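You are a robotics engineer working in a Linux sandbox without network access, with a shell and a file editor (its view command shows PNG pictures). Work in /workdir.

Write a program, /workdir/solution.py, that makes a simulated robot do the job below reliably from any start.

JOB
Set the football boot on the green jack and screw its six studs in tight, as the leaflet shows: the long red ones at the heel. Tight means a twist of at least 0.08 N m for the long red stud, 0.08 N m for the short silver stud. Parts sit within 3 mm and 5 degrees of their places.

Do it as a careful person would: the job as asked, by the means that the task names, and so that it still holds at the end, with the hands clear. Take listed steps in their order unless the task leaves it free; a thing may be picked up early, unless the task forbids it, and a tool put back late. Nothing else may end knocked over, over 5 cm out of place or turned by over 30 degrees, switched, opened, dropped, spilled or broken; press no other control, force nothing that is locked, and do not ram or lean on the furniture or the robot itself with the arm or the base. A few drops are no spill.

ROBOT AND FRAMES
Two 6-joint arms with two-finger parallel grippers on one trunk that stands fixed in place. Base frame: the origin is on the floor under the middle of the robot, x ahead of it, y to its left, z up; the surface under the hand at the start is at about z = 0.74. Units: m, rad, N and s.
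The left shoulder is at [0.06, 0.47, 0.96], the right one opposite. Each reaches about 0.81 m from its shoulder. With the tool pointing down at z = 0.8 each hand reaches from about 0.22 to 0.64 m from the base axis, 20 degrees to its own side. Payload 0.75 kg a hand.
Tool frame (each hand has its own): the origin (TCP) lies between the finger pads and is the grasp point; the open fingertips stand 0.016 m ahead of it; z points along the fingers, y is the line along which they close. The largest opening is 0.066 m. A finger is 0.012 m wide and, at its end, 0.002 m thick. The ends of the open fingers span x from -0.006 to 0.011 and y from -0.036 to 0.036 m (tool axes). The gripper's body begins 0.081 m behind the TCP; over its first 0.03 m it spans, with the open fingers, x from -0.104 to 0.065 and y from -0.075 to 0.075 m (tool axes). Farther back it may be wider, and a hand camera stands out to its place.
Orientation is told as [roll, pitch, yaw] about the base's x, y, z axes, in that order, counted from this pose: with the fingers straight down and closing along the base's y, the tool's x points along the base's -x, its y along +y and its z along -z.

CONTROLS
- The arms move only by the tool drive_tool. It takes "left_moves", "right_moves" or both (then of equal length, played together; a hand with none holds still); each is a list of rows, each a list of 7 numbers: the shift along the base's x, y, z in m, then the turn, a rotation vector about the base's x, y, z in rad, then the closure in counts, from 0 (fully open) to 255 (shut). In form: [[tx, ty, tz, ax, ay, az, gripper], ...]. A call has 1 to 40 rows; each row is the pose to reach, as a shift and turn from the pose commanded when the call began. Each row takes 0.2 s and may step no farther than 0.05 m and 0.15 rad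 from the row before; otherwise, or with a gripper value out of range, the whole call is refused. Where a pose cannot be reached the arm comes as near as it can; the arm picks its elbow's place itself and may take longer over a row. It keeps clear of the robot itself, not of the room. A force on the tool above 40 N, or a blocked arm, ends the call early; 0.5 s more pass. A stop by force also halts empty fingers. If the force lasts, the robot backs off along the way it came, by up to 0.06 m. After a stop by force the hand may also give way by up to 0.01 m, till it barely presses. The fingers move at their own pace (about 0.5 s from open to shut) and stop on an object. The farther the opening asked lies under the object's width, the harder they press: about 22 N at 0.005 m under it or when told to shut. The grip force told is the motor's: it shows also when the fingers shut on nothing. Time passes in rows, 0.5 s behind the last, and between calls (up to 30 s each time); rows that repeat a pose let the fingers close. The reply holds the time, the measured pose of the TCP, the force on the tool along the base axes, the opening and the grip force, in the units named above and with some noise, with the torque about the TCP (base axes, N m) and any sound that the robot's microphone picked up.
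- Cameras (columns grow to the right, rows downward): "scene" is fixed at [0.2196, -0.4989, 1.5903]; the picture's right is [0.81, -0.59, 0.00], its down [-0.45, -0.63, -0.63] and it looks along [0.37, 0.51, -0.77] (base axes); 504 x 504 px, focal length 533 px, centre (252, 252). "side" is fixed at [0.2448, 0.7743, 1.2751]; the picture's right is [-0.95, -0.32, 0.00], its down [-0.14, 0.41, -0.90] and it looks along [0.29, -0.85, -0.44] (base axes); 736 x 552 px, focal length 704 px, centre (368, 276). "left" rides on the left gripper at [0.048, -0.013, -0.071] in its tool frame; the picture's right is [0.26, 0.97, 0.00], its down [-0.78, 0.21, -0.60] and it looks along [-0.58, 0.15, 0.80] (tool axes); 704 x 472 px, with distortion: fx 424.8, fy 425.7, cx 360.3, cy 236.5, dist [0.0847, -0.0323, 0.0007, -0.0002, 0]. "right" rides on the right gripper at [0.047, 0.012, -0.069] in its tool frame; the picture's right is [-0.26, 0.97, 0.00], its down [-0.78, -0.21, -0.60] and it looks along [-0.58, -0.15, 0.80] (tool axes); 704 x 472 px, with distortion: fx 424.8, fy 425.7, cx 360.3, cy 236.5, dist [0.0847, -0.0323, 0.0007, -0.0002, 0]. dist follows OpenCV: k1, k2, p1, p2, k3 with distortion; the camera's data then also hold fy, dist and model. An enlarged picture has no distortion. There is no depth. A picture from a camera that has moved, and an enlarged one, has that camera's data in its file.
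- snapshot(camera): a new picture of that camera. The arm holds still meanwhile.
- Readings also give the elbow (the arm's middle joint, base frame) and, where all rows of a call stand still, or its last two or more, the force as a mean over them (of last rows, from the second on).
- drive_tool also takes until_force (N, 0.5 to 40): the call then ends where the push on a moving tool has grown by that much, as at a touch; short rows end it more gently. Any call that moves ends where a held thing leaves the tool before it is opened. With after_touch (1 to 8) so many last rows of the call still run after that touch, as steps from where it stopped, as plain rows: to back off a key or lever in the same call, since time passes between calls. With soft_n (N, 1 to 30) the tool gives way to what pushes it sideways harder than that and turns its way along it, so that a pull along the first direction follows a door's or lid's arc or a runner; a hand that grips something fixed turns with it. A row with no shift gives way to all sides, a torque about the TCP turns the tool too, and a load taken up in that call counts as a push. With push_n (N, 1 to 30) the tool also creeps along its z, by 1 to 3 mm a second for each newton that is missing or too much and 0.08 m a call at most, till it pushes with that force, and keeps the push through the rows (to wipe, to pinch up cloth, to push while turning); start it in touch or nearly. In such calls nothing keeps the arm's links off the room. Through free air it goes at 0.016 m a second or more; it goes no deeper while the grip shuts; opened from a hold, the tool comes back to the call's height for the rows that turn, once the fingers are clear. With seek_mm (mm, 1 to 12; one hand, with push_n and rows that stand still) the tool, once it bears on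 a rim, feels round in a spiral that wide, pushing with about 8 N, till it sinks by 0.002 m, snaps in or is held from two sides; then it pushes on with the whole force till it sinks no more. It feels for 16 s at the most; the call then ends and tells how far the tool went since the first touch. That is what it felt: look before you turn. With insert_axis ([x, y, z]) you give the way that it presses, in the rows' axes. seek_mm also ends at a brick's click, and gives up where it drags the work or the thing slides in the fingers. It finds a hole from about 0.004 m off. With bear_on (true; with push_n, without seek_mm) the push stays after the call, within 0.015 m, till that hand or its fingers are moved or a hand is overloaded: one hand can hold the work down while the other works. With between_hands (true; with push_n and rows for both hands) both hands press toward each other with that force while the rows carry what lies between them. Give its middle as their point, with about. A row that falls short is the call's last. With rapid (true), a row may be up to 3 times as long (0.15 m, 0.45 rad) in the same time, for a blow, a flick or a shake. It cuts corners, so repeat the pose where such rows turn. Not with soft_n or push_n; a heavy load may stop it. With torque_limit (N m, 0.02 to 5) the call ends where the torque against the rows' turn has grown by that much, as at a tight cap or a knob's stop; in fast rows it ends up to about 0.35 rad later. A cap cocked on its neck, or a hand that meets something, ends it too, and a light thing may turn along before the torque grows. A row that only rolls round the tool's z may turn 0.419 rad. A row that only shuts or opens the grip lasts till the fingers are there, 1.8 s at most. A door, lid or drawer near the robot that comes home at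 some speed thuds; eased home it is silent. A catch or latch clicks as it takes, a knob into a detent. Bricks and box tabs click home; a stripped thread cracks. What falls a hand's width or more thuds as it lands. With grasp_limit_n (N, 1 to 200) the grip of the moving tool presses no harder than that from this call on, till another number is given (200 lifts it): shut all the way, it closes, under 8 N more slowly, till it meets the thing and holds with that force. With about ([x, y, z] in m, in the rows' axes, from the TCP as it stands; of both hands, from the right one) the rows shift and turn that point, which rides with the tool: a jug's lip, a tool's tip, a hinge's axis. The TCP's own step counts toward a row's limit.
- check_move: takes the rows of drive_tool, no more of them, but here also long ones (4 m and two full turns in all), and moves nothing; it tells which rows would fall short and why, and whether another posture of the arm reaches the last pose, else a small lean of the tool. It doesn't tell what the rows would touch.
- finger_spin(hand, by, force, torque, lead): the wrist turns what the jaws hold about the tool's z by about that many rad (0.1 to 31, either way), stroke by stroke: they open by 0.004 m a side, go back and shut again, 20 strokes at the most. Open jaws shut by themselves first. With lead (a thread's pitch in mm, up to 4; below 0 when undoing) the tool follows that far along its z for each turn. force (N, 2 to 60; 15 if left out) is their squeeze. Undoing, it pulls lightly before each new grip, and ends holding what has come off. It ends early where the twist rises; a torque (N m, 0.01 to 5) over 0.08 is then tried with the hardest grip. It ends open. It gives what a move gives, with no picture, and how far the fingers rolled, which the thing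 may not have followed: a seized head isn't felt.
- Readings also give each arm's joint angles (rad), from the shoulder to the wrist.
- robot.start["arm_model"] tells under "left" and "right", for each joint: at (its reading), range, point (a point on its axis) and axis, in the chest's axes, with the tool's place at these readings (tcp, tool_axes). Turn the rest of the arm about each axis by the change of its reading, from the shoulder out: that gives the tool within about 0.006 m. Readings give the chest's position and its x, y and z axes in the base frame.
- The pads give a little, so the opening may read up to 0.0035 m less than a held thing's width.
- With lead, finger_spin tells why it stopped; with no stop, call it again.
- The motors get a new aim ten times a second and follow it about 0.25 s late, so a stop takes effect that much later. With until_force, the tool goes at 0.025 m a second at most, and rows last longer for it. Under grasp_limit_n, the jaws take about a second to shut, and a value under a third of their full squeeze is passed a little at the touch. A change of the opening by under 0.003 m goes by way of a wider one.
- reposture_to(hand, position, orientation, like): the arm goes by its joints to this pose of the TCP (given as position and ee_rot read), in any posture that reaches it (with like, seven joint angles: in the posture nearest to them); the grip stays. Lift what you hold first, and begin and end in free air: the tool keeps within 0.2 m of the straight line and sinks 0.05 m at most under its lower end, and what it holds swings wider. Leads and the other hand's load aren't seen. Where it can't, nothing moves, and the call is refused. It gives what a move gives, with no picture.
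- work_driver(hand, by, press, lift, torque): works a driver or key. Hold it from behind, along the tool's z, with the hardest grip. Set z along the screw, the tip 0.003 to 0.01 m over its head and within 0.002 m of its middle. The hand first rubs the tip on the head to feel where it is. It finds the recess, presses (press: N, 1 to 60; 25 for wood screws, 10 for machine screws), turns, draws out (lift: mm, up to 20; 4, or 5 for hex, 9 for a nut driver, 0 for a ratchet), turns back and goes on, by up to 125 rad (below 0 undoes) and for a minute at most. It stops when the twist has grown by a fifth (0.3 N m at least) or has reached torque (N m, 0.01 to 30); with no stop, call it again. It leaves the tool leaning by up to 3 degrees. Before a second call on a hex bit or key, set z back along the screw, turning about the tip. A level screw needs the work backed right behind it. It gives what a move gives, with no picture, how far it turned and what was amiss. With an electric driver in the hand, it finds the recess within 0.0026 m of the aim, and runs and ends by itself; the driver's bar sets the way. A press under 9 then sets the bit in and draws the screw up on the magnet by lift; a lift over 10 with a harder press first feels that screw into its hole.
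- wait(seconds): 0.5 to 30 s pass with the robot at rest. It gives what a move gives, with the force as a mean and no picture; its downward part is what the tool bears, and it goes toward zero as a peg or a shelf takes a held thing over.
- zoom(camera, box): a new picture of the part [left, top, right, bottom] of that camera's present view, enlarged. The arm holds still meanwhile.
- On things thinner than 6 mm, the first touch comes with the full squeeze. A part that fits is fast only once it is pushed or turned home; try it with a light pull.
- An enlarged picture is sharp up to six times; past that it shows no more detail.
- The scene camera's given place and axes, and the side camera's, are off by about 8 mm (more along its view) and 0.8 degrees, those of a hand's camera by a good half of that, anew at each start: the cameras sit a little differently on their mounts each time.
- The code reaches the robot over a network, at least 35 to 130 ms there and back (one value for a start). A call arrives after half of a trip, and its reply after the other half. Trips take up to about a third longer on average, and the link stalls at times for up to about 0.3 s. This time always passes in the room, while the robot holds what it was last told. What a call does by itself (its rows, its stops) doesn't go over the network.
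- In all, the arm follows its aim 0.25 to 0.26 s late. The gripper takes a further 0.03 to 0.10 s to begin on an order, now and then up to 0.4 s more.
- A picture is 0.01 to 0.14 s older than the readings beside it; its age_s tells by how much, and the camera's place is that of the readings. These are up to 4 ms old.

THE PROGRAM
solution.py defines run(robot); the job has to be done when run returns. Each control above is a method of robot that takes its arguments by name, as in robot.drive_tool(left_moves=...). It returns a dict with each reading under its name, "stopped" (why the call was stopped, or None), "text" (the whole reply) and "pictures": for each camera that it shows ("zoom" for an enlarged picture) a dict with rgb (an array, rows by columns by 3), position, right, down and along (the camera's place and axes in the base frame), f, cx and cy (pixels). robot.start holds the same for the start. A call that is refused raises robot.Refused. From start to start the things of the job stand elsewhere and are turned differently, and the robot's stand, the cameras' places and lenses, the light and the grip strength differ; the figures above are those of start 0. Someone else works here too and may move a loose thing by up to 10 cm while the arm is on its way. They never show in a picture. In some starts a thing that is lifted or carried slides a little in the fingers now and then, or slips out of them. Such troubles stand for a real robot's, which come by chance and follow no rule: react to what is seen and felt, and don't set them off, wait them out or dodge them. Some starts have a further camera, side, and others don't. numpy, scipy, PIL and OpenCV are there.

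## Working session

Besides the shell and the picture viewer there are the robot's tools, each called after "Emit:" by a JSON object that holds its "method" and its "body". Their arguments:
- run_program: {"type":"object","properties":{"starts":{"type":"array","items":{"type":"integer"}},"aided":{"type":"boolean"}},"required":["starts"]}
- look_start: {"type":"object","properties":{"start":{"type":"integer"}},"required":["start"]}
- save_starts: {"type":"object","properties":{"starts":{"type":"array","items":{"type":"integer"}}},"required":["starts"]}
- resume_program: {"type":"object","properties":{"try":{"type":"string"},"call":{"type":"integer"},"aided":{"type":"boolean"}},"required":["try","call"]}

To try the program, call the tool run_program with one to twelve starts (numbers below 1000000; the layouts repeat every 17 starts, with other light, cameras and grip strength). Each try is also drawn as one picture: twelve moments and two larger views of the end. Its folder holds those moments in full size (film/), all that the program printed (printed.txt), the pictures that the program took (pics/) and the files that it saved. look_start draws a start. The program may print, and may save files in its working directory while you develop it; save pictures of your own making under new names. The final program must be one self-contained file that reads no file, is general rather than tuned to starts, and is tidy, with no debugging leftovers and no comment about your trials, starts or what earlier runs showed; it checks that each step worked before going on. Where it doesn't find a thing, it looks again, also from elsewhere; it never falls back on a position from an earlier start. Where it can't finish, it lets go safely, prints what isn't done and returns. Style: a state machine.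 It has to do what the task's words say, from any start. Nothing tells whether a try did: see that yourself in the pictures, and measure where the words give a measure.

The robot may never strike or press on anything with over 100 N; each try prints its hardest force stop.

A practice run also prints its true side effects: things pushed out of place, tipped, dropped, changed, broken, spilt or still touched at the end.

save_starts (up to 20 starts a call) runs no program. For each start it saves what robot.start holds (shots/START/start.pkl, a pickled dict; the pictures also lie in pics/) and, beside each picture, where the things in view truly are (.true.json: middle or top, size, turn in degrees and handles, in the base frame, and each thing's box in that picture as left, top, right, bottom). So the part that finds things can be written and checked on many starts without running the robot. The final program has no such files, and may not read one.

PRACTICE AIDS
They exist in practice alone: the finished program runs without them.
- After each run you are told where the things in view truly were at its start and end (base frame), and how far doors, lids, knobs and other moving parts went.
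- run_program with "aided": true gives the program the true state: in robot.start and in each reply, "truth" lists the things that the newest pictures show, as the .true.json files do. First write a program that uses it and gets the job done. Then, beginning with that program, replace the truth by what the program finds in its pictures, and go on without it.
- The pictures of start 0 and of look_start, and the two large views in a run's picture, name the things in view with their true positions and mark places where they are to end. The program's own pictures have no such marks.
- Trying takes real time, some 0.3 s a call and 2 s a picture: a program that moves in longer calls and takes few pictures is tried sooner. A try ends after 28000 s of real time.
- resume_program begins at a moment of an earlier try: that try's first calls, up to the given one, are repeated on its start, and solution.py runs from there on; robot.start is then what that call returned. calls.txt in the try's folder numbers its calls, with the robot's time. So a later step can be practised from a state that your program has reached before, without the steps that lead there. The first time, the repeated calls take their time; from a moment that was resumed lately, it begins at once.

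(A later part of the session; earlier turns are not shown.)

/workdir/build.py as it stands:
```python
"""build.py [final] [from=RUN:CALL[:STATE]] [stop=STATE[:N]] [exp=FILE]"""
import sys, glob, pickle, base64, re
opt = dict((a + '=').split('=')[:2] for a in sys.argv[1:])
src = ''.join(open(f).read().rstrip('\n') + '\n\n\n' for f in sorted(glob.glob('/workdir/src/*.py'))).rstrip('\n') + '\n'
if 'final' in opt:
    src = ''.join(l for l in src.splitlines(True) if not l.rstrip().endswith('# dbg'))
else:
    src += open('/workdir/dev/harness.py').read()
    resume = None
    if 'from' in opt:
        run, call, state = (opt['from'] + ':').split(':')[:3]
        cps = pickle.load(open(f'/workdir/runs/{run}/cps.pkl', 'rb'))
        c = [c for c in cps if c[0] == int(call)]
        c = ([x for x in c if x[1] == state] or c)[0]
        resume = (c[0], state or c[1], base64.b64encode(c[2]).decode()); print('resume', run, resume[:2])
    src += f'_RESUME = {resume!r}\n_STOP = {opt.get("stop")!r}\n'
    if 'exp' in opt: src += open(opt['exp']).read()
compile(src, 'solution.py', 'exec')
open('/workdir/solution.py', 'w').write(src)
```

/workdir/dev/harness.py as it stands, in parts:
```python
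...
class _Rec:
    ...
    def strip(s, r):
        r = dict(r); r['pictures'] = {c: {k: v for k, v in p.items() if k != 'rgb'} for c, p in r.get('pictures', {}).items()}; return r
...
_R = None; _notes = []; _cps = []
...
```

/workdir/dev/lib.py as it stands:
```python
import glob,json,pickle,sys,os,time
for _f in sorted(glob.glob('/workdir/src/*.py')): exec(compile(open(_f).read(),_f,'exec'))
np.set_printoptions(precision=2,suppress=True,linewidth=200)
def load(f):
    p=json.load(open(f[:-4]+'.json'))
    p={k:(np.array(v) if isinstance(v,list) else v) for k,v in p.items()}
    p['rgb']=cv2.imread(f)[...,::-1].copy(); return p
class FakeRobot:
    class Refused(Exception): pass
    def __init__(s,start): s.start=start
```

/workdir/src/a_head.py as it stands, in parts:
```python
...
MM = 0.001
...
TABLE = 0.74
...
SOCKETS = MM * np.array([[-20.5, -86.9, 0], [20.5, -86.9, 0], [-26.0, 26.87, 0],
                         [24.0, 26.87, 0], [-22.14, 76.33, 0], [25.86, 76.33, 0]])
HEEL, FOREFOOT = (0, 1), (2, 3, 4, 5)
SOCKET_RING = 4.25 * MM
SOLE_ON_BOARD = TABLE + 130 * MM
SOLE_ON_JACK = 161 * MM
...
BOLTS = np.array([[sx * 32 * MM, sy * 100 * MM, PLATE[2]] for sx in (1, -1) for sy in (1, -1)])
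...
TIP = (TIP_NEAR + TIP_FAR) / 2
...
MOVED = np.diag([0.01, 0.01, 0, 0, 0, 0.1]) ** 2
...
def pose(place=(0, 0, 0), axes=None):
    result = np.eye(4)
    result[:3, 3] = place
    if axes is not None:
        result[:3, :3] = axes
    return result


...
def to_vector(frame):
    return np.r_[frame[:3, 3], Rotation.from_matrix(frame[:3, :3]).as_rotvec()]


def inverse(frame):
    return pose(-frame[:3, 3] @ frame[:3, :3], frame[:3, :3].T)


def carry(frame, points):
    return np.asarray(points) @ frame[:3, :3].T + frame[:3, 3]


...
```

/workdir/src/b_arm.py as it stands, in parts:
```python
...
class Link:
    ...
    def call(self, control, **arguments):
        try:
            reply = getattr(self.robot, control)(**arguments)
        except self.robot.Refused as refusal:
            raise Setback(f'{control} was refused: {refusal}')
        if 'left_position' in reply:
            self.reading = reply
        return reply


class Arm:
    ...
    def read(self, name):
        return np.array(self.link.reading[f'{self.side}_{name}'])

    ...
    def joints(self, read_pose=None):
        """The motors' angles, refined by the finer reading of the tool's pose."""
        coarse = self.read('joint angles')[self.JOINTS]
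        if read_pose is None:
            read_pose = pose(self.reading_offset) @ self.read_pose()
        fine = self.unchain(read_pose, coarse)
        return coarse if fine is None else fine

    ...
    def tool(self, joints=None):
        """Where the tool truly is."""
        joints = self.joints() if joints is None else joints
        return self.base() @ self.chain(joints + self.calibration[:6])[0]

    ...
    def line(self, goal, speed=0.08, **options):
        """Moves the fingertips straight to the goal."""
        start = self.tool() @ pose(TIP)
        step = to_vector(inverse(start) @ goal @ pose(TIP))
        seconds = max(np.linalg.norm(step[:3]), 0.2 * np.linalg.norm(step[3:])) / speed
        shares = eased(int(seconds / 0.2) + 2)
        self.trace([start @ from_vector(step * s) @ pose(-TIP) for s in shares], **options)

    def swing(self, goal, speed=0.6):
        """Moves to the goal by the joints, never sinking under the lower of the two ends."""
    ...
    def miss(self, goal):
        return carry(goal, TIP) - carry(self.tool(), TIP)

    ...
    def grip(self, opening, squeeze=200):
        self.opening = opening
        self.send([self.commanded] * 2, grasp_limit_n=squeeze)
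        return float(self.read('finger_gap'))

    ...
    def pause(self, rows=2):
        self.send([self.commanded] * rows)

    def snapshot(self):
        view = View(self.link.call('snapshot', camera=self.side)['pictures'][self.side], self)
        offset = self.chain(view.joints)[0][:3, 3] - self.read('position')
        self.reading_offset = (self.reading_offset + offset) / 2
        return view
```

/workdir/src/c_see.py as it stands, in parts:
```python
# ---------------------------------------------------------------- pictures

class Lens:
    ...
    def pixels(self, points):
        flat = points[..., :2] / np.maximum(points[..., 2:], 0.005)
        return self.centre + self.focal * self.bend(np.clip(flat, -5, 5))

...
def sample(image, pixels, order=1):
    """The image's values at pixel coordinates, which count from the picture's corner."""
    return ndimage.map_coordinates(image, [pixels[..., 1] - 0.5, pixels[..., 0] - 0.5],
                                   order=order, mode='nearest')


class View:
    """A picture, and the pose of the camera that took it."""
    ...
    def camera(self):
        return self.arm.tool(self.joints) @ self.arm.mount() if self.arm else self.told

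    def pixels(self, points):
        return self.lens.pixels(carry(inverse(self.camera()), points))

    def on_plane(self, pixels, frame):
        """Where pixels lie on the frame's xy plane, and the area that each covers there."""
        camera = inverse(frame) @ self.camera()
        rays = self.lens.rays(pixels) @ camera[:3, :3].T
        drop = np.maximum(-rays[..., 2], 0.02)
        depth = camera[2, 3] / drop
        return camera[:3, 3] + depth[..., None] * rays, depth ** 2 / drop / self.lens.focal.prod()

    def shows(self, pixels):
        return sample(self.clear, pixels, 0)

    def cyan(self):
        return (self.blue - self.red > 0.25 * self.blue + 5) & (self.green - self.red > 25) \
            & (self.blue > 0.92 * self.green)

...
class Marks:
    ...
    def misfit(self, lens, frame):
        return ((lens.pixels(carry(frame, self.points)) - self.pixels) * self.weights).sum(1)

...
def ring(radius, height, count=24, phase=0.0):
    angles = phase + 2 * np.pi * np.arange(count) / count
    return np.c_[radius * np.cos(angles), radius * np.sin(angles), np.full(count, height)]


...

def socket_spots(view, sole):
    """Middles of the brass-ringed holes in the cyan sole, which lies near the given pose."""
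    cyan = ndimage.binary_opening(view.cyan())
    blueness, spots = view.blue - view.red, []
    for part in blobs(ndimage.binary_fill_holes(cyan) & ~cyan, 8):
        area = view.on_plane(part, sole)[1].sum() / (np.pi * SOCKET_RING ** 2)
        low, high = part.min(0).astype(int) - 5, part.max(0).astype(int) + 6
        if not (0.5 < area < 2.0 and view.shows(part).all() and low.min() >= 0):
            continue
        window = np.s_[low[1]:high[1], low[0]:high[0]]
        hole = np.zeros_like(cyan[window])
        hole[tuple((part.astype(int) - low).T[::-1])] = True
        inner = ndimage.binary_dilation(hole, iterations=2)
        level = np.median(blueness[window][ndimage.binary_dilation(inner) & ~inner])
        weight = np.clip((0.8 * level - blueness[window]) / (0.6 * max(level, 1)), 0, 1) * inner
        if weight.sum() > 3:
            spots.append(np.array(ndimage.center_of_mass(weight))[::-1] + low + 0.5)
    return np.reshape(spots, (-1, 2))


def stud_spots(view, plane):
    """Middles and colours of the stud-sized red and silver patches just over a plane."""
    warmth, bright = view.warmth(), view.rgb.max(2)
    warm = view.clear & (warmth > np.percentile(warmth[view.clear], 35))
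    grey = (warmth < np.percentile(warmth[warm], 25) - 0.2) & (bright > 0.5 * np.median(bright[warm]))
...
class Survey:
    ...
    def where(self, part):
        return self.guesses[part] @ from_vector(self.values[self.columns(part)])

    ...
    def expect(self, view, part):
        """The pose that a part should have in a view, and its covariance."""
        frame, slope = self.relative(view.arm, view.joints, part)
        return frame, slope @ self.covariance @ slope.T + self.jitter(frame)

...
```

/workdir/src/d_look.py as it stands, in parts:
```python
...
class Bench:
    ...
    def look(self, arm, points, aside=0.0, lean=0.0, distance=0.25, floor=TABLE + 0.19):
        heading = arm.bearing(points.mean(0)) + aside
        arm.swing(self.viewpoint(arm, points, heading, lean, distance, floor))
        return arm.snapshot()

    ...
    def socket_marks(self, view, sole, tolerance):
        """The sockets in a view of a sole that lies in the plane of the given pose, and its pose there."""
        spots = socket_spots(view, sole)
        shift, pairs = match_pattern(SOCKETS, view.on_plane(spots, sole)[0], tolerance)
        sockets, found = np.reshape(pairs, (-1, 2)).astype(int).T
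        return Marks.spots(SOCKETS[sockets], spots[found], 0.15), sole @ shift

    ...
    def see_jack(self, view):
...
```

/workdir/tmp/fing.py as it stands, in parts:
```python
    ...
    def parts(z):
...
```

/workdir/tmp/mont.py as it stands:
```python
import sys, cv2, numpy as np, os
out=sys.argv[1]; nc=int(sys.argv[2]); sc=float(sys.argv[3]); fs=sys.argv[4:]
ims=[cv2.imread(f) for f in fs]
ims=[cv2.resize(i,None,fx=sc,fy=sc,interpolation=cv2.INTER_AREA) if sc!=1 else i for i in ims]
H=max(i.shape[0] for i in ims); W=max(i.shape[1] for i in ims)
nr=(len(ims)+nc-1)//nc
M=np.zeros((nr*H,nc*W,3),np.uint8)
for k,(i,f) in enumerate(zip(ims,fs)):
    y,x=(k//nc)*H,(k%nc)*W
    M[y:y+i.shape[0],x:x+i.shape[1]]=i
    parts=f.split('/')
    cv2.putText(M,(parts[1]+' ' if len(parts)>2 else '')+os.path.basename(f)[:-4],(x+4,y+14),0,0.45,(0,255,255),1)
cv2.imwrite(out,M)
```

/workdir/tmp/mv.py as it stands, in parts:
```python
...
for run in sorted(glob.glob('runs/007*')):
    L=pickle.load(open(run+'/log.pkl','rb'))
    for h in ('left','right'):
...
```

Emit:
{"method": "run_program", "body": {"starts": [0,2], "aided": true}}

```text
start 0: the program ran to its end; ended at 59 s after 37 calls; force stops 0; side effects: none; picture: runs/010_start0/film.png
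truly, at the start (base frame, m): football boot middle [0.568, 0.277, 0.816], turned -147.0 degrees; long red stud middle [0.53, -0.338, 0.767], turned -119.0 degrees; long red stud middle [0.622, -0.274, 0.767], turned -119.0 degrees; short silver stud middle [0.579, -0.25, 0.764], turned -119.0 degrees; short silver stud middle [0.554, -0.294, 0.764], turned -119.0 degrees; short silver stud middle [0.598, -0.318, 0.764], turned -119.0 degrees; short silver stud middle [0.574, -0.362, 0.764], turned -119.0 degrees; stud block middle [0.576, -0.306, 0.75], turned -119.0 degrees; carrying board middle [0.568, 0.277, 0.787], turned -147.0 degrees
truly, at the end (base frame, m): football boot middle [0.568, 0.277, 0.816], turned -147.0 degrees; long red stud middle [0.53, -0.338, 0.767], turned -119.0 degrees; long red stud middle [0.622, -0.274, 0.767], turned -119.0 degrees; short silver stud middle [0.579, -0.25, 0.764], turned -119.0 degrees; short silver stud middle [0.554, -0.294, 0.764], turned -119.0 degrees; short silver stud middle [0.598, -0.318, 0.764], turned -119.0 degrees; short silver stud middle [0.574, -0.362, 0.764], turned -119.0 degrees; carrying board middle [0.568, 0.277, 0.787], turned -147.0 degrees; stud block middle [0.576, -0.306, 0.75], turned -119.0 degrees; eyelet carton middle [0.92, 0.38, 0.762], turned -89.0 degrees; eyelet carton middle [0.925, 0.465, 0.762], turned -92.0 degrees

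start 2: the program ran to its end; ended at 62 s after 39 calls; force stops 0; side effects: none; picture: runs/010_start2/film.png
truly, at the start (base frame, m): football boot middle [0.444, 0.176, 0.816], turned 165.0 degrees; long red stud middle [0.5, -0.333, 0.767], turned -65.0 degrees; long red stud middle [0.503, -0.221, 0.767], turned -65.0 degrees; short silver stud middle [0.458, -0.242, 0.764], turned -65.0 degrees; short silver stud middle [0.479, -0.288, 0.764], turned -65.0 degrees; short silver stud middle [0.524, -0.267, 0.764], turned -65.0 degrees; short silver stud middle [0.545, -0.312, 0.764], turned -65.0 degrees; stud block middle [0.501, -0.277, 0.75], turned -65.0 degrees; carrying board middle [0.445, 0.176, 0.787], turned 165.0 degrees
truly, at the end (base frame, m): football boot middle [0.444, 0.176, 0.816], turned 165.0 degrees; long red stud middle [0.5, -0.333, 0.767], turned -65.0 degrees; long red stud middle [0.503, -0.221, 0.767], turned -65.0 degrees; short silver stud middle [0.458, -0.242, 0.764], turned -65.0 degrees; short silver stud middle [0.479, -0.288, 0.764], turned -65.0 degrees; short silver stud middle [0.524, -0.267, 0.764], turned -65.0 degrees; short silver stud middle [0.545, -0.312, 0.764], turned -65.0 degrees; carrying board middle [0.445, 0.176, 0.787], turned 165.0 degrees; stud block middle [0.501, -0.277, 0.75], turned -65.0 degrees; leaflet middle [0.832, -0.04, 0.873], turned -83.0 degrees
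```

```bash
cd /workdir && cat runs/010_start0/notes.txt runs/010_start2/notes.txt
```

```text
0 0s ===== look_round
7 9s fingers left 48 [ 2.59 -0.62 -1.36 -1.98  3.96 -1.92]
12 16s fingers right 48 [-6.2  -0.83  9.51 -1.49 -2.6   0.79]
12 16s ===== find_boot
13 19s spot boot 1.254 [0.57 0.27 0.87 0.   0.   0.65]
15 22s sight boot left 10 surprise 1.4 misfit 0.24 [ -6.17   2.93   2.24  47.44  15.07 -50.22]
17 24s sight boot left 12 surprise 1.0 misfit 0.26 [ 0.25  0.38 -0.48  5.59 -6.14  1.72]
19 28s boot not seen 2
21 31s sight boot left 12 surprise 1.8 misfit 0.25 [-0.6   0.48 -0.22 -0.91  0.26  1.7 ]
21 31s ===== find_jack
21 31s spot jack 1.213 [ 0.59  0.02  0.76  0.    0.   -0.1 ]
23 35s jack left 57 58 surprise 2.2 [ 31.44  47.31  -1.8   -0.31  -2.1  105.19]
25 36s jack left 64 65 surprise 2.3 [-0.63 -0.4   0.58 -1.19 -0.59  1.19]
28 44s jack right 67 68 surprise 2.0 [-11.51 -17.04   8.74 -52.01  43.34 -26.51]
30 46s jack right 65 65 surprise 1.5 [-1.62 -0.01  0.65  0.16  3.27  0.46]
31 50s boot [  558.28   280.33   870.25     2.17    -0.3  -2561.45] jack [  551.27   -16.5    739.06    -2.42     1.32 -3137.72]
31 50s [  3.05  -1.43   6.53 -12.39  40.52 -22.79   0.08   3.     1.67  -0.7   -0.39  -0.01   0.35   1.05   2.62  -2.98  -4.87  -0.43] [  1.53   3.34   1.96  -2.44  61.59 -11.19   1.48  -1.77   4.51  -1.2   -0.34   0.    -0.49   0.98 -11.32   3.18  -2.74  -2.24]
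31 50s ===== reach_for_boot
31 50s sideways 12
33 55s sight boot left 8 surprise 1.3 misfit 0.29 [-0.28 -0.01 -0.    1.25  0.25  1.49]
35 57s boot not seen 3
36 59s miss [0.26 0.38 0.02]
36 59s miss [0.26 0.38 0.02]
37 59s boot not seen 0
37 59s ===== grip_boot
0 0s ===== look_round
7 10s fingers left 48 [  4.91   3.68 -10.58  -6.28   5.85  -0.69]
12 16s fingers right 48 [-0.2   1.95  5.69 -4.71 -1.36 -2.77]
12 16s ===== find_boot
13 19s spot boot 0.8973 [ 0.42  0.17  0.87  0.    0.   -0.22]
15 22s boot not seen 3
17 25s sight boot left 12 surprise 1.5 misfit 0.20 [-16.3  -16.41  -7.74  -1.64 -41.94 -36.36]
19 28s boot not seen 3
21 30s sight boot left 12 surprise 1.2 misfit 0.46 [ 0.7   1.19  0.98  9.69  4.21 -0.71]
21 30s ===== find_jack
21 30s spot jack 1.081 [ 0.56  0.    0.76  0.    0.   -0.01]
23 33s jack left 79 79 surprise 1.6 [-10.24  17.09  -1.68   3.08   0.71  21.81]
25 36s jack left 48 48 surprise 2.2 [-0.03 -1.11  0.37 -2.03 -0.17  1.  ]
28 42s jack right 68 70 surprise 2.0 [  9.33  -4.06   2.21 -20.57  26.68  30.95]
30 45s jack right 63 68 surprise 2.6 [ 0.43  1.24  2.55  6.75 -3.46 -4.22]
31 49s boot [ 446.92  176.02  870.53   -0.41   -0.42 2878.14] jack [ 562.94  -20.38  739.03   -0.36    0.19 3140.76]
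31 49s [ 15.01  -1.58  -1.51 -39.04 -27.34  24.69  -3.44  -0.99   0.3    1.69   0.68  -0.04  -4.28  -3.39  10.71  -1.56  -6.73  -3.68] [-7.89  5.35 -1.14  3.3  17.97 31.52  2.28  1.82  3.68 -1.78 -0.04 -0.02 -1.42  3.72 -4.39  1.31 -5.5  -0.82]
31 49s ===== reach_for_boot
31 49s sideways 18
33 55s boot not seen 2
35 57s boot not seen 2
36 59s miss [-0.83 -1.   -0.01]
38 62s miss [-0.15 -0.53  0.38]
39 62s boot not seen 0
39 62s ===== grip_boot
```

```bash
cd /workdir && ls runs/010_start0/pics/*.png | tr '\n' ' '; python tmp/mont.py tmp/a.png 4 0.55 $(ls runs/010_start0/pics/*_left.png | tail -9) $(ls runs/010_start2/pics/*_left.png | tail -9) $(ls runs/010_start0/pics/*_right.png | tail -2)
```

```text
runs/010_start0/pics/000_left.png runs/010_start0/pics/000_right.png runs/010_start0/pics/000_scene.png runs/010_start0/pics/000_side.png runs/010_start0/pics/003_left.png runs/010_start0/pics/006_left.png runs/010_start0/pics/008_left.png runs/010_start0/pics/009_right.png runs/010_start0/pics/012_right.png runs/010_start0/pics/014_right.png runs/010_start0/pics/018_left.png runs/010_start0/pics/021_left.png runs/010_start0/pics/023_left.png runs/010_start0/pics/026_left.png runs/010_start0/pics/028_left.png runs/010_start0/pics/031_left.png runs/010_start0/pics/035_right.png runs/010_start0/pics/037_right.png runs/010_start0/pics/041_left.png runs/010_start0/pics/044_left.png runs/010_start0/pics/046_left.png 
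```

View /workdir/tmp/a.png

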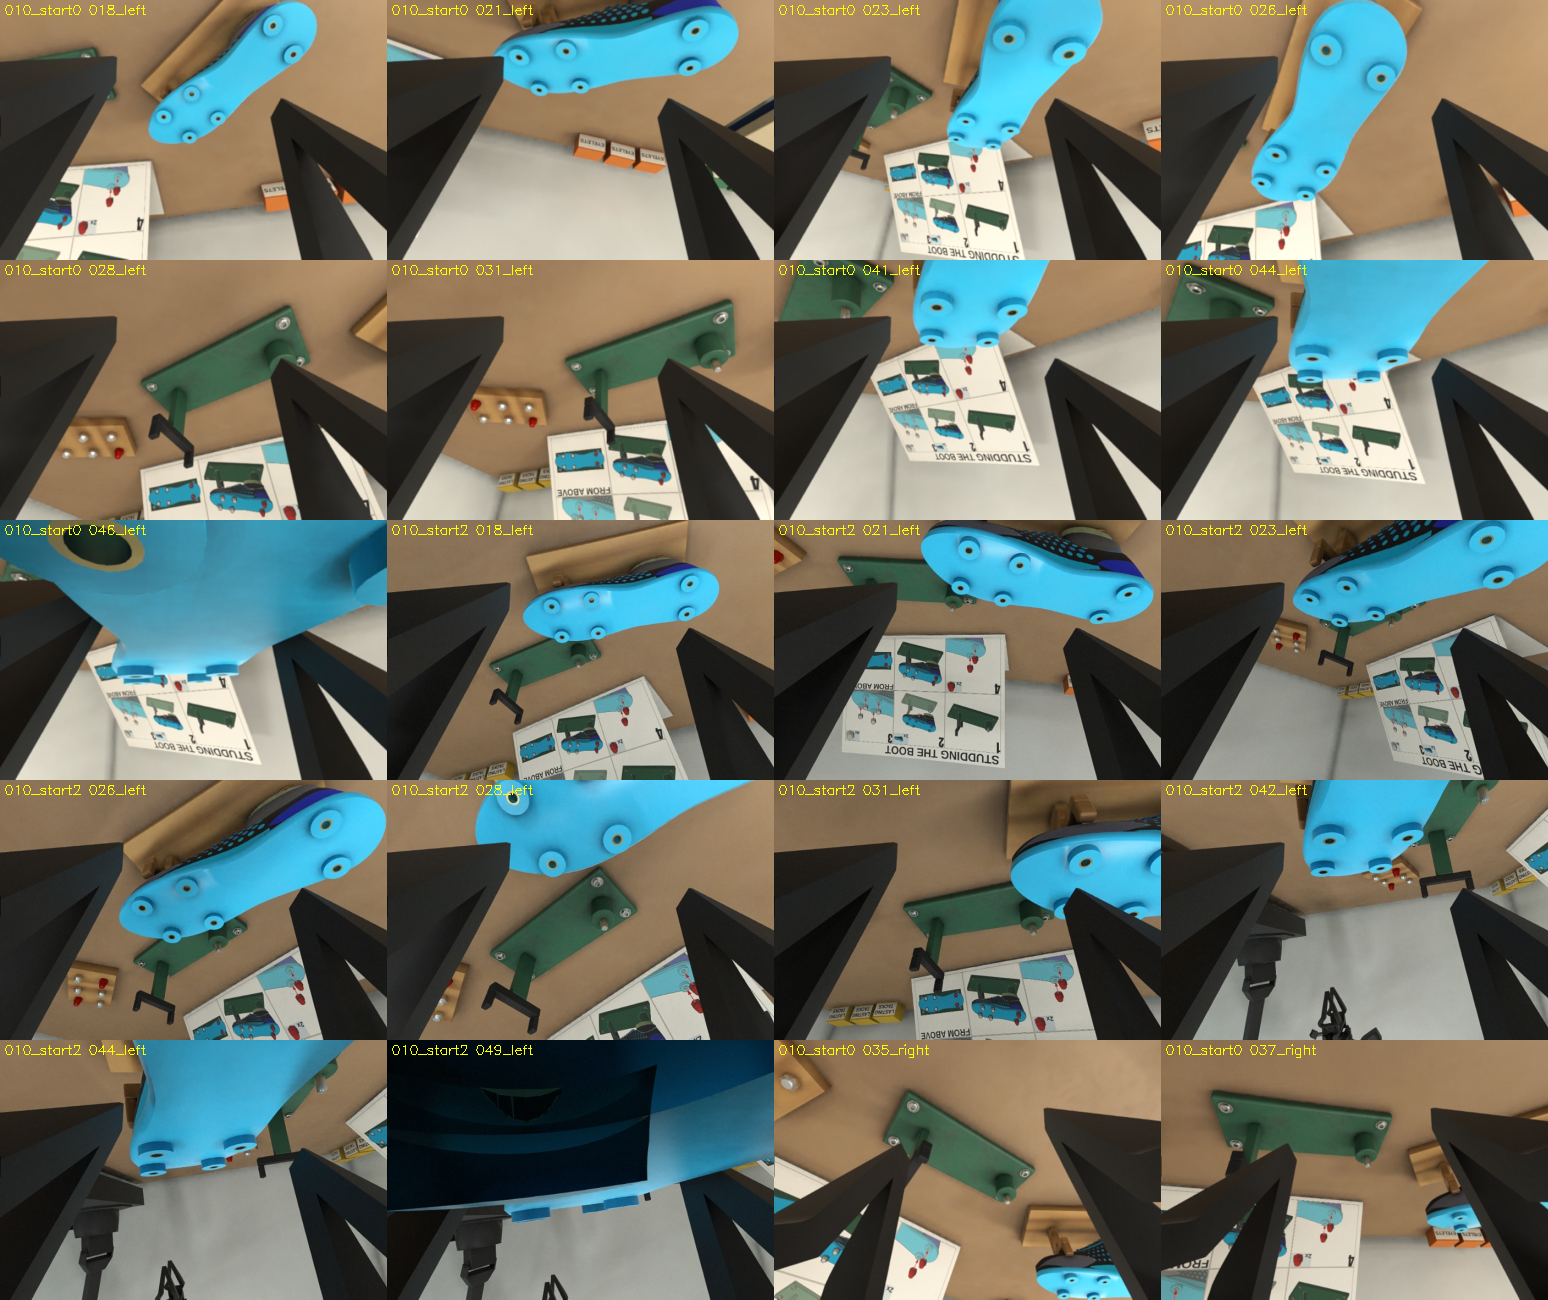

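```bash
cd /workdir && cat > dev/ed.py <<'EOF'
import re
def swap(path, name, new):
    """replace def/class `name` (any indentation) by new text"""
    path='/workdir/src/'+path
    s=open(path).read(); ms=list(re.finditer(r'^( *)(def|class) '+name+r'\b',s,re.M)); assert len(ms)==1,(name,len(ms)); m=ms[0]; ind=len(m.group(1))
    lines=s[m.start():].splitlines(True); n=1; last=1
    while n<len(lines) and (not lines[n].strip() or len(lines[n])-len(lines[n].lstrip())>ind):
        n+=1
        if lines[n-1].strip(): last=n
    if new.strip(): open(path,'w').write(s[:m.start()]+new.strip('\n')+'\n'+''.join(lines[last:]))
    else: open(path,'w').write(s[:m.start()]+''.join(lines[n:]))
def rep(path,a,b,count=1):
    path='/workdir/src/'+path; s=open(path).read(); assert s.count(a)==count,(a,s.count(a)); open(path,'w').write(s.replace(a,b))
EOF
python - <<'EOF'
exec(open('/workdir/dev/ed.py').read())
swap('c_see.py','socket_spots','''
def socket_spots(view, sole):
    """Middles of the brass-ringed holes in the cyan sole, which lies near the given pose."""
    blue, blueness = cv2.GaussianBlur(view.blue, (0, 0), 1), view.blue - view.red
    near_cyan = ndimage.maximum_filter(np.where(view.cyan(), blue, 0), 41)
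    pits = np.argwhere((blue == ndimage.minimum_filter(blue, 7)) & (blue < 0.75 * near_cyan) & view.clear)
    steps = np.linspace(-1, 1, 41) * SOCKET_BOSS
    disc = np.array([[x, y, 0] for x in steps for y in steps if np.hypot(x, y) <= SOCKET_BOSS])
    frame, places = inverse(view.camera()) @ sole, []
    for place in view.on_plane(pits[:, ::-1] + 0.5, sole)[0]:
        for share in (0.3, 0.6, 0.8, 0.9, 0.9):
            rim = view.lens.pixels(carry(frame, place + ring(SOCKET_BOSS, 0)))
            level = np.percentile(sample(blueness, rim), 70)
            if level < 30 or np.mean(sample(blueness, rim) > 0.4 * level) < share:
                break
            patch = sample(blueness, view.lens.pixels(carry(frame, place + disc)))
            weight = np.clip((0.8 - patch / level) / 0.6, 0, 1) + 1e-6
            place = place + np.average(disc, axis=0, weights=weight)
        else:
            size = weight.mean() * (SOCKET_BOSS / SOCKET_RING) ** 2
            if 0.5 < size < 1.8 and view.shows(rim).all() and all(np.linalg.norm(place - p) > 0.01 for p in places):
                places.append(place)
    return view.lens.pixels(carry(frame, np.reshape(places, (-1, 3))))
''')
rep('a_head.py','SOCKET_RING = 4.25 * MM','SOCKET_RING, SOCKET_BOSS = 4.25 * MM, 6.5 * MM')
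EOF
cat >> dev/lib.py <<'EOF'
import io,zlib
def note(*a): print(*a)
def draw(*a): pass
def checkpoint(*a): pass
def peek(*a,**k): pass
class _U(pickle.Unpickler):
    def persistent_load(s,i): return None if i in('robot','none') else globals()[i[6:]]
class Run:
    """pictures of a run by call number, and the job at its checkpoints"""
    def __init__(s,name):
        s.d='/workdir/runs/'+name; s.log=pickle.load(open(s.d+'/log.pkl','rb')); s.cps=pickle.load(open(s.d+'/cps.pkl','rb'))
        files=sorted([f for f in glob.glob(s.d+'/pics/*.png')],key=lambda f:int(os.path.basename(f).split('_')[0]))
        s.pics={}; last=s.log[0][2]; items=[]
        for n,k,r in s.log[1:]:
            if 'left_position' in r: last=r
            for c in r['pictures']: items.append((r['count'],c,k.get('camera'),last,r))
        for f,(count,c,cam,last,r) in zip(files[-len(items):],items): s.pics[count]=(f,cam,last,r['pictures'][c])
    def job(s,count=10**9,after=False):
        c=[c for c in s.cps if c[0]>=count][:1] if after else [c for c in s.cps if c[0]<=count]
        return _U(io.BytesIO(zlib.decompress((c or s.cps)[-1][2]))).load()[0]
    def view(s,count,job=None):
        f,cam,last,p=s.pics[count]; job=job or s.job(count); job.link.reading=last
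        return View(dict(p,rgb=cv2.imread(f)[...,::-1].copy()),getattr(job,cam,None)),job
def mont(ims,nc,out='/workdir/tmp/a.png',sc=1):
    ims=[cv2.resize(np.ascontiguousarray(i),None,fx=sc,fy=sc,interpolation=cv2.INTER_AREA if sc<1 else cv2.INTER_CUBIC) for i in ims]
    H=max(i.shape[0] for i in ims); W=max(i.shape[1] for i in ims); M=np.zeros(((len(ims)+nc-1)//nc*H,nc*W,3),np.uint8)
    for k,i in enumerate(ims): M[k//nc*H:,k%nc*W:][:i.shape[0],:i.shape[1]]=i
    cv2.imwrite(out,M)
def label(im,t,sc=0.6): im=np.ascontiguousarray(im); cv2.putText(im,str(t),(4,int(28*sc)),0,sc,(0,255,255),1+(sc>0.7)); return im
EOF
cat > dev/show.py <<'EOF'
"""show.py RUN ncols scale [from-to | counts...] [cam=NAME]: montage of a run's pictures by call number -> tmp/a.png"""
exec(open('/workdir/dev/lib.py').read())
R=Run(sys.argv[1]); sel=[]; cam=[a[4:] for a in sys.argv[4:] if a.startswith('cam=')]; sc=float(sys.argv[3])
for a in [a for a in sys.argv[4:] if '=' not in a] or ['0-99999']:
    lo,hi=(a+'-'+a).split('-')[:2]; sel+=[c for c in R.pics if int(lo)<=c<=int(hi) and (not cam or R.pics[c][1] in cam)]
def fit(i): k=sc*472/i.shape[0]; return cv2.resize(i,None,fx=k,fy=k,interpolation=cv2.INTER_AREA)
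mont([label(fit(cv2.imread(R.pics[c][0])),f'{c} {R.pics[c][1]}',0.5) for c in sel],int(sys.argv[2])); print(sel)
EOF
cat > tmp/t1.py <<'EOF'
exec(open('/workdir/dev/lib.py').read())
for name in ('010_start0','010_start2'):
    R=Run(name); job=R.job()
    for c in (15,17,19,21,33,35):
        v,_=R.view(c,job); t=time.time(); m,s=job.bench.socket_marks(v,job.bench.where('boot'),0.014); t=time.time()-t
        e,sp=job.bench.survey.expect(v,job.bench.parts['boot']); f=m.fit(v.lens,e,e,sp+MOVED)
        print(name,c,len(m.points)//2,'%.2fs'%t,m.misfit(v.lens,f)*0.15,to_vector(inverse(e)@f)*1000)
EOF
python tmp/t1.py
```

```text
010_start0 15 6 0.08s [ 0.01 -0.03  0.01  0.04  0.02  0.05 -0.03  0.03  0.08 -0.09 -0.07 -0.02] [ 0.11  0.08  0.03  0.19  0.12 -0.35]
010_start0 17 6 0.08s [-0.01 -0.   -0.03  0.01  0.08  0.04 -0.03  0.02  0.07 -0.06 -0.05 -0.04] [-0.14 -0.03  0.11  0.44  0.2  -0.84]
010_start0 19 6 0.12s [-0.01  0.04 -0.   -0.02  0.06  0.03  0.01 -0.04 -0.02 -0.26 -0.02  0.1 ] [-0.23  0.14  0.24  0.77  0.16  0.31]
010_start0 21 6 0.11s [ 0.03 -0.05 -0.02  0.05  0.03  0.05 -0.03 -0.01  0.05  0.   -0.07 -0.02] [-0.11  0.09 -0.17 -0.23  0.12  0.29]
010_start0 33 4 0.08s [ 0.01  0.04 -0.01  0.04  0.05 -0.05 -0.05 -0.04] [-0.07  0.12 -0.03  0.55 -0.06  0.31]
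010_start0 35 4 0.08s [-0.04  0.07  0.04  0.09  0.14 -0.62 -0.12 -0.11] [-0.3   0.67  0.14  1.81  0.1  -0.2 ]
010_start2 15 6 0.13s [ 0.03  0.07  0.   -0.02 -0.   -0.1  -0.08  0.03  0.01  0.08  0.04 -0.04] [ 0.55  0.14 -0.04  0.28 -0.23 -0.26]
010_start2 17 6 0.17s [ 0.03 -0.04 -0.03  0.05  0.   -0.02  0.01 -0.01  0.04  0.04 -0.03 -0.03] [-0.07  0.06  0.03  0.14  0.11  0.1 ]
010_start2 19 6 0.19s [ 0.05  0.02 -0.04 -0.01  0.01 -0.01  0.01  0.07 -0.05 -0.03  0.02 -0.05] [-0.28  0.52  0.11  1.34 -0.6  -1.21]
010_start2 21 6 0.16s [ 0.    0.02 -0.02  0.01  0.05 -0.04  0.03 -0.02  0.08  0.08 -0.15 -0.03] [-0.05 -0.01 -0.08 -0.26 -0.4   0.14]
010_start2 33 4 0.11s [-0.03 -0.02  0.03  0.02  0.03 -0.02 -0.04 -0.01] [-0.79  0.52  0.33  0.94  2.51 -0.82]
010_start2 35 4 0.16s [-0.04  0.03  0.04  0.02  0.07 -0.1  -0.08  0.01] [-0.87  0.54  0.36  2.92  2.43  0.18]
```

```bash
cd /workdir && cat > tmp/x1.py <<'EOF'
def st(a,tag): note(tag,'tip',carry(a.tool(),TIP)*1000,'F',a.read('ft_force'),'M',a.read('moment'),'gap',float(a.read('finger_gap')),float(a.read('grasp_force')))
def tb(): note([(t['name'][:8],t['centre'],t['yaw'],t['tilt'],t['foot_top_z']) for t in _R.truth if 'boot' in t['name'] or 'board' in t['name']])
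def experiment(job):
    a,b=job.left,job.bench
    sole=b.where('boot'); P=sole[:3,3]-0.04*Z
    peek('side',P,0.16); peek('scene',P,0.16); tb(); st(a,'before')
    a.grip(0); a.pause(3); st(a,'gripped'); peek('side',P,0.16); tb()
    T=a.tool()
    for h in (0.01,0.02,0.04,0.07):
        a.line(pose(h*Z)@T,0.03); a.pause(2); st(a,'lift %g'%h); peek('side',P,0.16); tb()
    peek('scene',P,0.16)
    goal=b.where('jack')@pose((SOLE_ON_JACK+0.045)*Z)@job.grasp
    a.swing(goal,0.3); st(a,'over'); note(a.miss(goal)*1000)
    P=b.where('jack')[:3,3]+0.13*Z; peek('side',P,0.16); peek('scene',P,0.16); tb()
    checkpoint(job,job.grip_boot)
    sole=a.tool()@inverse(job.grasp)
    v=b.look(job.right,np.vstack([carry(sole,SOCKETS),carry(b.where('jack'),BOLTS)]),0,0,0.33,TABLE+0.24)
    m,s=b.socket_marks(v,sole,0.014); f=inverse(v.camera())@s; f=m.fit(v.lens,f,f,np.diag([.02,.02,.02,.1,.1,.1])**2)
    note(len(m.points)//2,m.misfit(v.lens,f),'in jack',to_vector(inverse(b.where('jack'))@v.camera()@f)*1000,'slip',to_vector(inverse(sole)@v.camera()@f)*1000)
    b.see_jack(v); a.snapshot()
    checkpoint(job,job.grip_boot)
EOF
python build.py from=010_start0:37 exp=tmp/x1.py
```

```text
resume 010_start0 (37, 'grip_boot')
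```

Emit:
{"method": "resume_program", "body": {"try": "010_start0", "call": 37, "aided": true}}

```text
start 0: the program ran to its end; ended at 85 s after 24 calls; force stops 0; side effects: boot is still touched; picture: runs/011_start0/film.png
truly, at the start (base frame, m): football boot middle [0.568, 0.277, 0.816], turned -147.0 degrees; long red stud middle [0.53, -0.338, 0.767], turned -119.0 degrees; long red stud middle [0.622, -0.274, 0.767], turned -119.0 degrees; short silver stud middle [0.579, -0.25, 0.764], turned -119.0 degrees; short silver stud middle [0.554, -0.294, 0.764], turned -119.0 degrees; short silver stud middle [0.598, -0.318, 0.764], turned -119.0 degrees; short silver stud middle [0.574, -0.362, 0.764], turned -119.0 degrees; stud block middle [0.576, -0.306, 0.75], turned -119.0 degrees; carrying board middle [0.568, 0.277, 0.787], turned -147.0 degrees
truly, at the end (base frame, m): football boot middle [0.559, -0.009, 0.875], turned -178.0 degrees; long red stud middle [0.53, -0.338, 0.767], turned -119.0 degrees; long red stud middle [0.622, -0.274, 0.767], turned -119.0 degrees; short silver stud middle [0.579, -0.25, 0.764], turned -119.0 degrees; short silver stud middle [0.554, -0.294, 0.764], turned -119.0 degrees; short silver stud middle [0.598, -0.318, 0.764], turned -119.0 degrees; short silver stud middle [0.574, -0.362, 0.764], turned -119.0 degrees; carrying board middle [0.555, 0.265, 0.787], turned -150.0 degrees; leaflet middle [0.839, -0.111, 0.873], turned -97.0 degrees; stud block middle [0.576, -0.306, 0.75], turned -119.0 degrees
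```

```bash
cd /workdir && R=$(ls -t runs | head -1); echo $R; cat runs/$R/notes.txt; python dev/show.py $R 4 0.8; head -3 runs/$R/calls.txt; tail -2 runs/$R/calls.txt
```

```text
011_start0
39 59s [('football', [0.568, 0.277, 0.816], -147.0, 0, [0.762, 0.87]), ('carrying', [0.568, 0.277, 0.787], -147.0, 0, [0.74, 0.834])]
39 59s before tip [550.54 299.24 849.27] F [-5.4  1.5  1.9] M [-0.04  0.09 -0.2 ] gap 0.066 0.1
41 62s gripped tip [552.39 298.8  849.68] F [-4.   0.5  1.9] M [ 0.09  0.14 -0.07] gap 0.0586 21.7
42 62s [('football', [0.569, 0.277, 0.816], -147.0, 0, [0.762, 0.87]), ('carrying', [0.568, 0.277, 0.787], -147.0, 0, [0.74, 0.834])]
44 65s lift 0.01 tip [549.35 299.49 850.71] F [ 3.9 -1.4 -9.3] M [ 0.21 -0.14  0.08] gap 0.0586 22.5
45 65s [('football', [0.566, 0.277, 0.817], -148.0, 0, [0.762, 0.871]), ('carrying', [0.567, 0.278, 0.787], -147.0, 0, [0.74, 0.834])]
47 68s lift 0.02 tip [548.58 300.35 858.24] F [  3.3  -1.5 -10.9] M [-0.01  0.06  0.01] gap 0.0586 22.1
48 68s [('football', [0.565, 0.279, 0.824], -147.0, 2, [0.766, 0.881]), ('carrying', [0.564, 0.279, 0.787], -147.0, 0, [0.74, 0.834])]
50 71s lift 0.04 tip [547.08 298.9  878.32] F [  0.5  -1.1 -10.8] M [ 0.08 -0.1   0.16] gap 0.0586 22.1
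51 71s [('football', [0.561, 0.283, 0.84], -145.0, 10, [0.764, 0.915]), ('carrying', [0.561, 0.28, 0.787], -146.0, 0, [0.74, 0.834])]
53 75s lift 0.07 tip [547.78 299.33 907.38] F [  1.5  -1.9 -11.3] M [ 0.08 -0.09  0.12] gap 0.0586 22
54 75s [('football', [0.562, 0.283, 0.869], -146.0, 10, [0.794, 0.944]), ('carrying', [0.561, 0.28, 0.787], -146.0, 0, [0.74, 0.834])]
56 81s over tip [552.36   6.16 913.01] F [-14.9  11.   -6.2] M [-0.09 -0.12  0.11] gap 0.0586 22.2
56 81s [ 3.28 -2.63 11.15]
58 81s [('football', [0.559, -0.009, 0.875], -178.0, 11, [0.799, 0.951]), ('carrying', [0.555, 0.265, 0.787], -150.0, 0, [0.74, 0.834])]
58 81s ===== grip_boot
60 84s 5 [ 0.15  0.09 -0.25 -0.68 -0.13  0.08 -0.15  0.48  0.37 -0.02] in jack [   2.29   -1.15  190.07 -189.28    8.87   36.2 ] slip [  -0.9     1.1    -4.29 -164.63   18.26   42.  ]
60 84s jack right 71 72 surprise 2.2 [-0.32 -1.34  0.61 -1.92  1.05  1.33]
61 84s ===== grip_boot
[38, 39, 42, 45, 48, 51, 54, 55, 57, 58, 60, 61]
1 1.6 s reposture_to
2 2.6 s reposture_to
3 2.7 s snapshot
60 84.5 s snapshot
61 84.7 s snapshot
```

View /workdir/tmp/a.png

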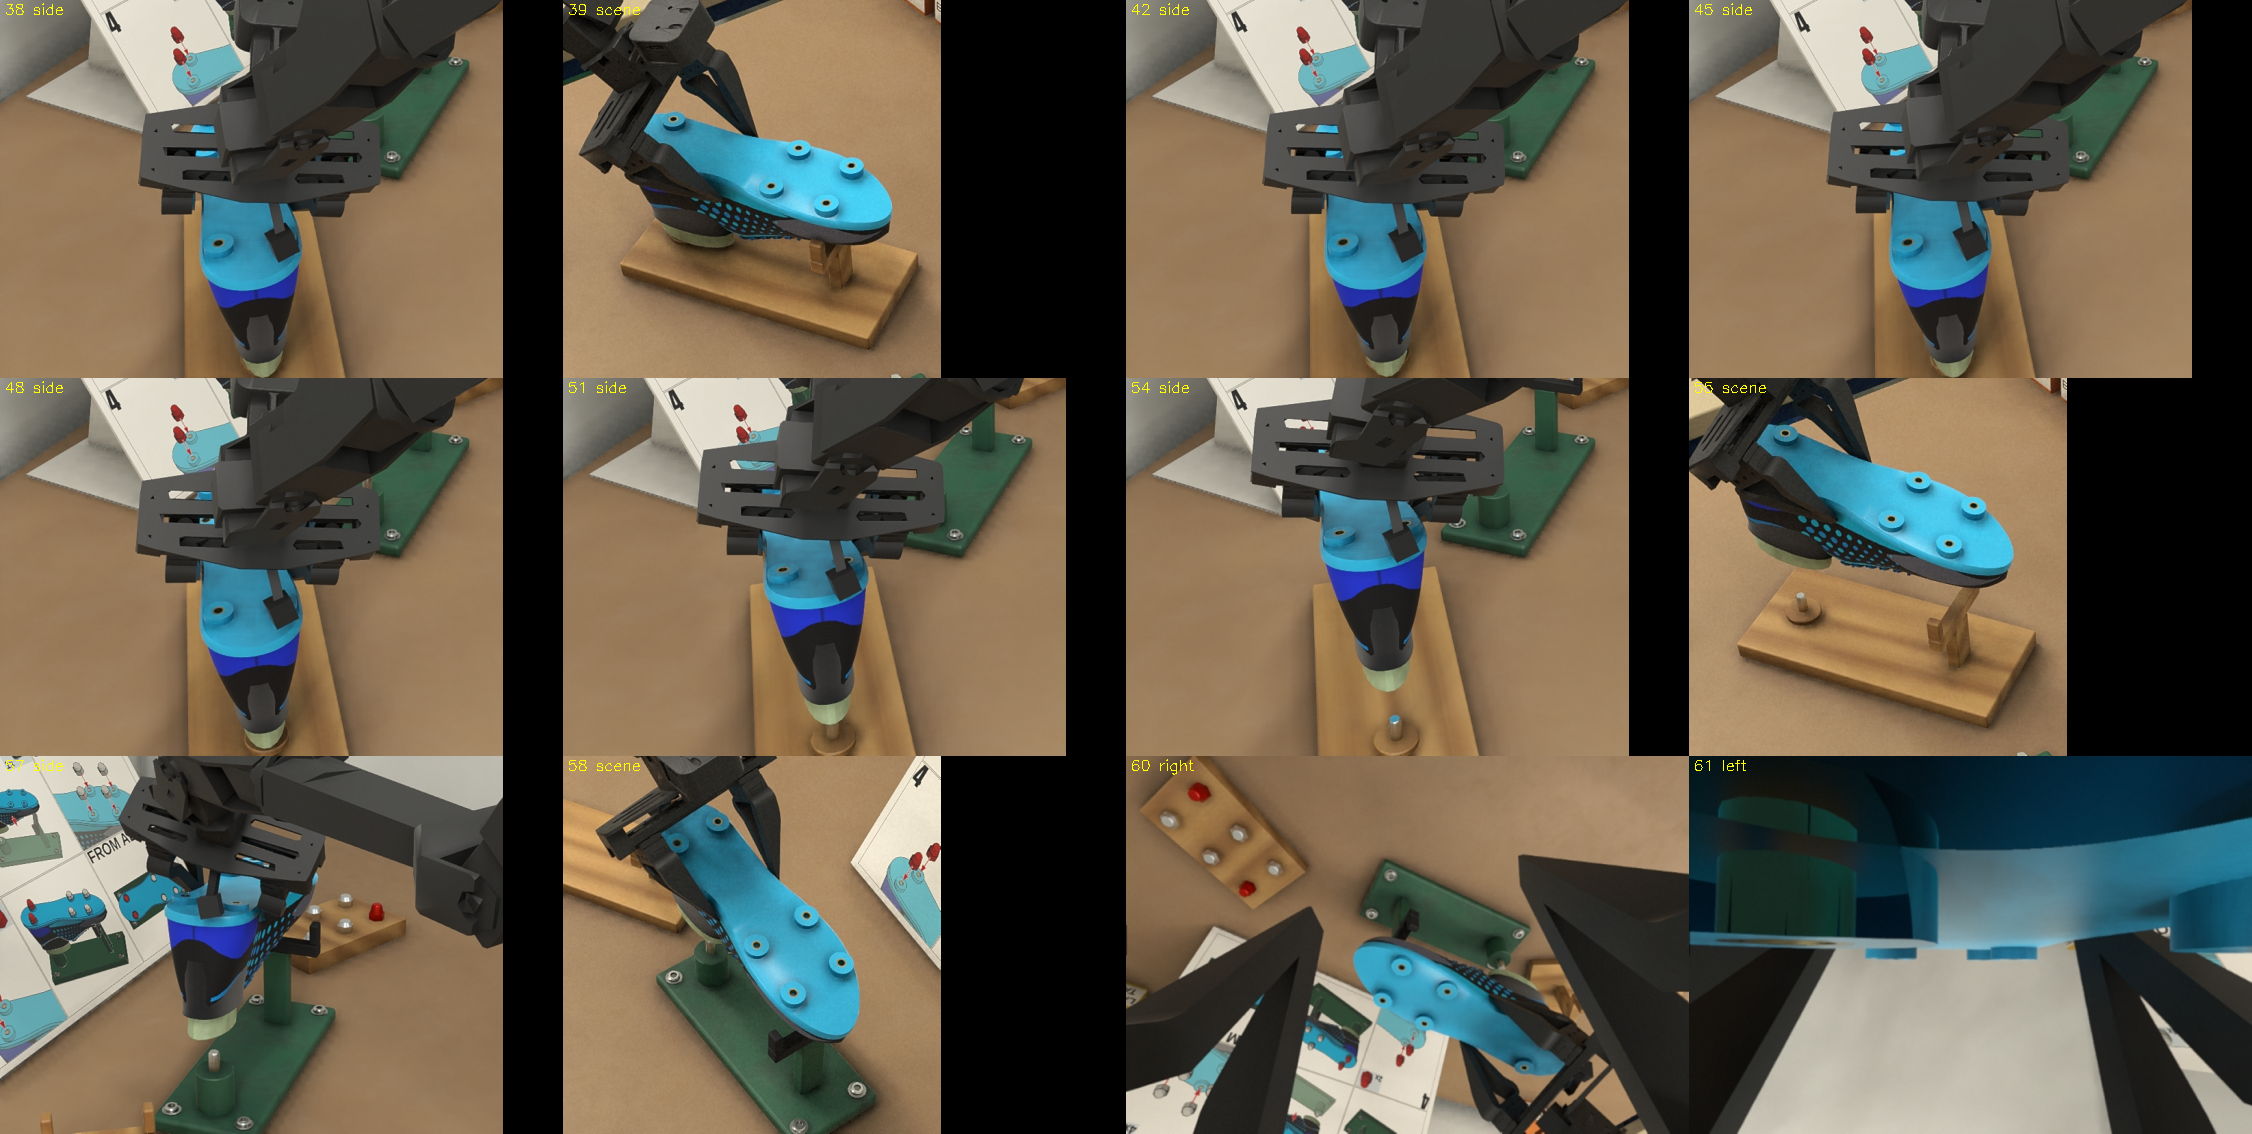

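```bash
cd /workdir && cat >> dev/harness.py <<'EOF'
def st(a, tag): note(tag, 'tip', carry(a.tool(), TIP) * 1000, 'F', a.read('ft_force'), 'M', a.read('moment'), 'gap', float(a.read('finger_gap')), float(a.read('grasp_force')), 'cmd-q', (a.joints(a.commanded) - a.joints()) * 1000)
def tb(): note([(t['name'][:8], t['centre'], t['yaw'], t['tilt'], t['foot_top_z']) for t in _R.truth if 'boot' in t['name'] or 'board' in t['name']])
EOF
cat > tmp/x1.py <<'EOF'
def experiment(job):
    a,b=job.left,job.bench
    sole=b.where('boot'); P=sole[:3,3]-0.04*Z
    a.line(sole@pose([0,0.014,0.002])@job.grasp,0.03); st(a,'slid'); peek('scene',P,0.16); tb()
    a.grip(0); a.pause(3); st(a,'gripped'); peek('scene',P,0.16); tb()
    T=a.tool(); a.load=2.0
    for h in (0.005,0.01,0.02,0.04,0.09):
        a.line(pose(h*Z)@T,0.03); a.pause(2); st(a,'lift %g'%h); peek('scene',P,0.16); tb()
    a.pause(20); peek('scene',P,0.16); tb()
    goal=b.where('jack')@pose((SOLE_ON_JACK+0.06)*Z)@inverse(sole)@T
    a.swing(goal,0.3); st(a,'over'); note(a.miss(goal)*1000)
    P=b.where('jack')[:3,3]+0.13*Z; peek('side',P,0.16); peek('scene',P,0.16); tb()
    a.line(pose(-0.02*Z)@goal,0.03); a.pause(2); st(a,'down'); note(a.miss(pose(-0.02*Z)@goal)*1000)
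    job.grasp=inverse(sole)@T
    checkpoint(job,job.grip_boot)
EOF
python build.py from=010_start0:37 exp=tmp/x1.py
```

```text
resume 010_start0 (37, 'grip_boot')
```

Emit:
{"method": "resume_program", "body": {"try": "010_start0", "call": 37, "aided": true}}

```text
start 0: the program ran to its end; ended at 92 s after 27 calls; force stops 0; side effects: boot is still touched; picture: runs/012_start0/film.png
truly, at the start (base frame, m): football boot middle [0.568, 0.277, 0.816], turned -147.0 degrees; long red stud middle [0.53, -0.338, 0.767], turned -119.0 degrees; long red stud middle [0.622, -0.274, 0.767], turned -119.0 degrees; short silver stud middle [0.579, -0.25, 0.764], turned -119.0 degrees; short silver stud middle [0.554, -0.294, 0.764], turned -119.0 degrees; short silver stud middle [0.598, -0.318, 0.764], turned -119.0 degrees; short silver stud middle [0.574, -0.362, 0.764], turned -119.0 degrees; stud block middle [0.576, -0.306, 0.75], turned -119.0 degrees; carrying board middle [0.568, 0.277, 0.787], turned -147.0 degrees
truly, at the end (base frame, m): football boot middle [0.563, -0.025, 0.878], turned 180.0 degrees; long red stud middle [0.53, -0.338, 0.767], turned -119.0 degrees; long red stud middle [0.622, -0.274, 0.767], turned -119.0 degrees; short silver stud middle [0.579, -0.25, 0.764], turned -119.0 degrees; short silver stud middle [0.554, -0.294, 0.764], turned -119.0 degrees; short silver stud middle [0.598, -0.318, 0.764], turned -119.0 degrees; short silver stud middle [0.574, -0.362, 0.764], turned -119.0 degrees; leaflet middle [0.839, -0.111, 0.873], turned -97.0 degrees; carrying board middle [0.569, 0.276, 0.787], turned -147.0 degrees; stud block middle [0.576, -0.306, 0.75], turned -119.0 degrees
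```

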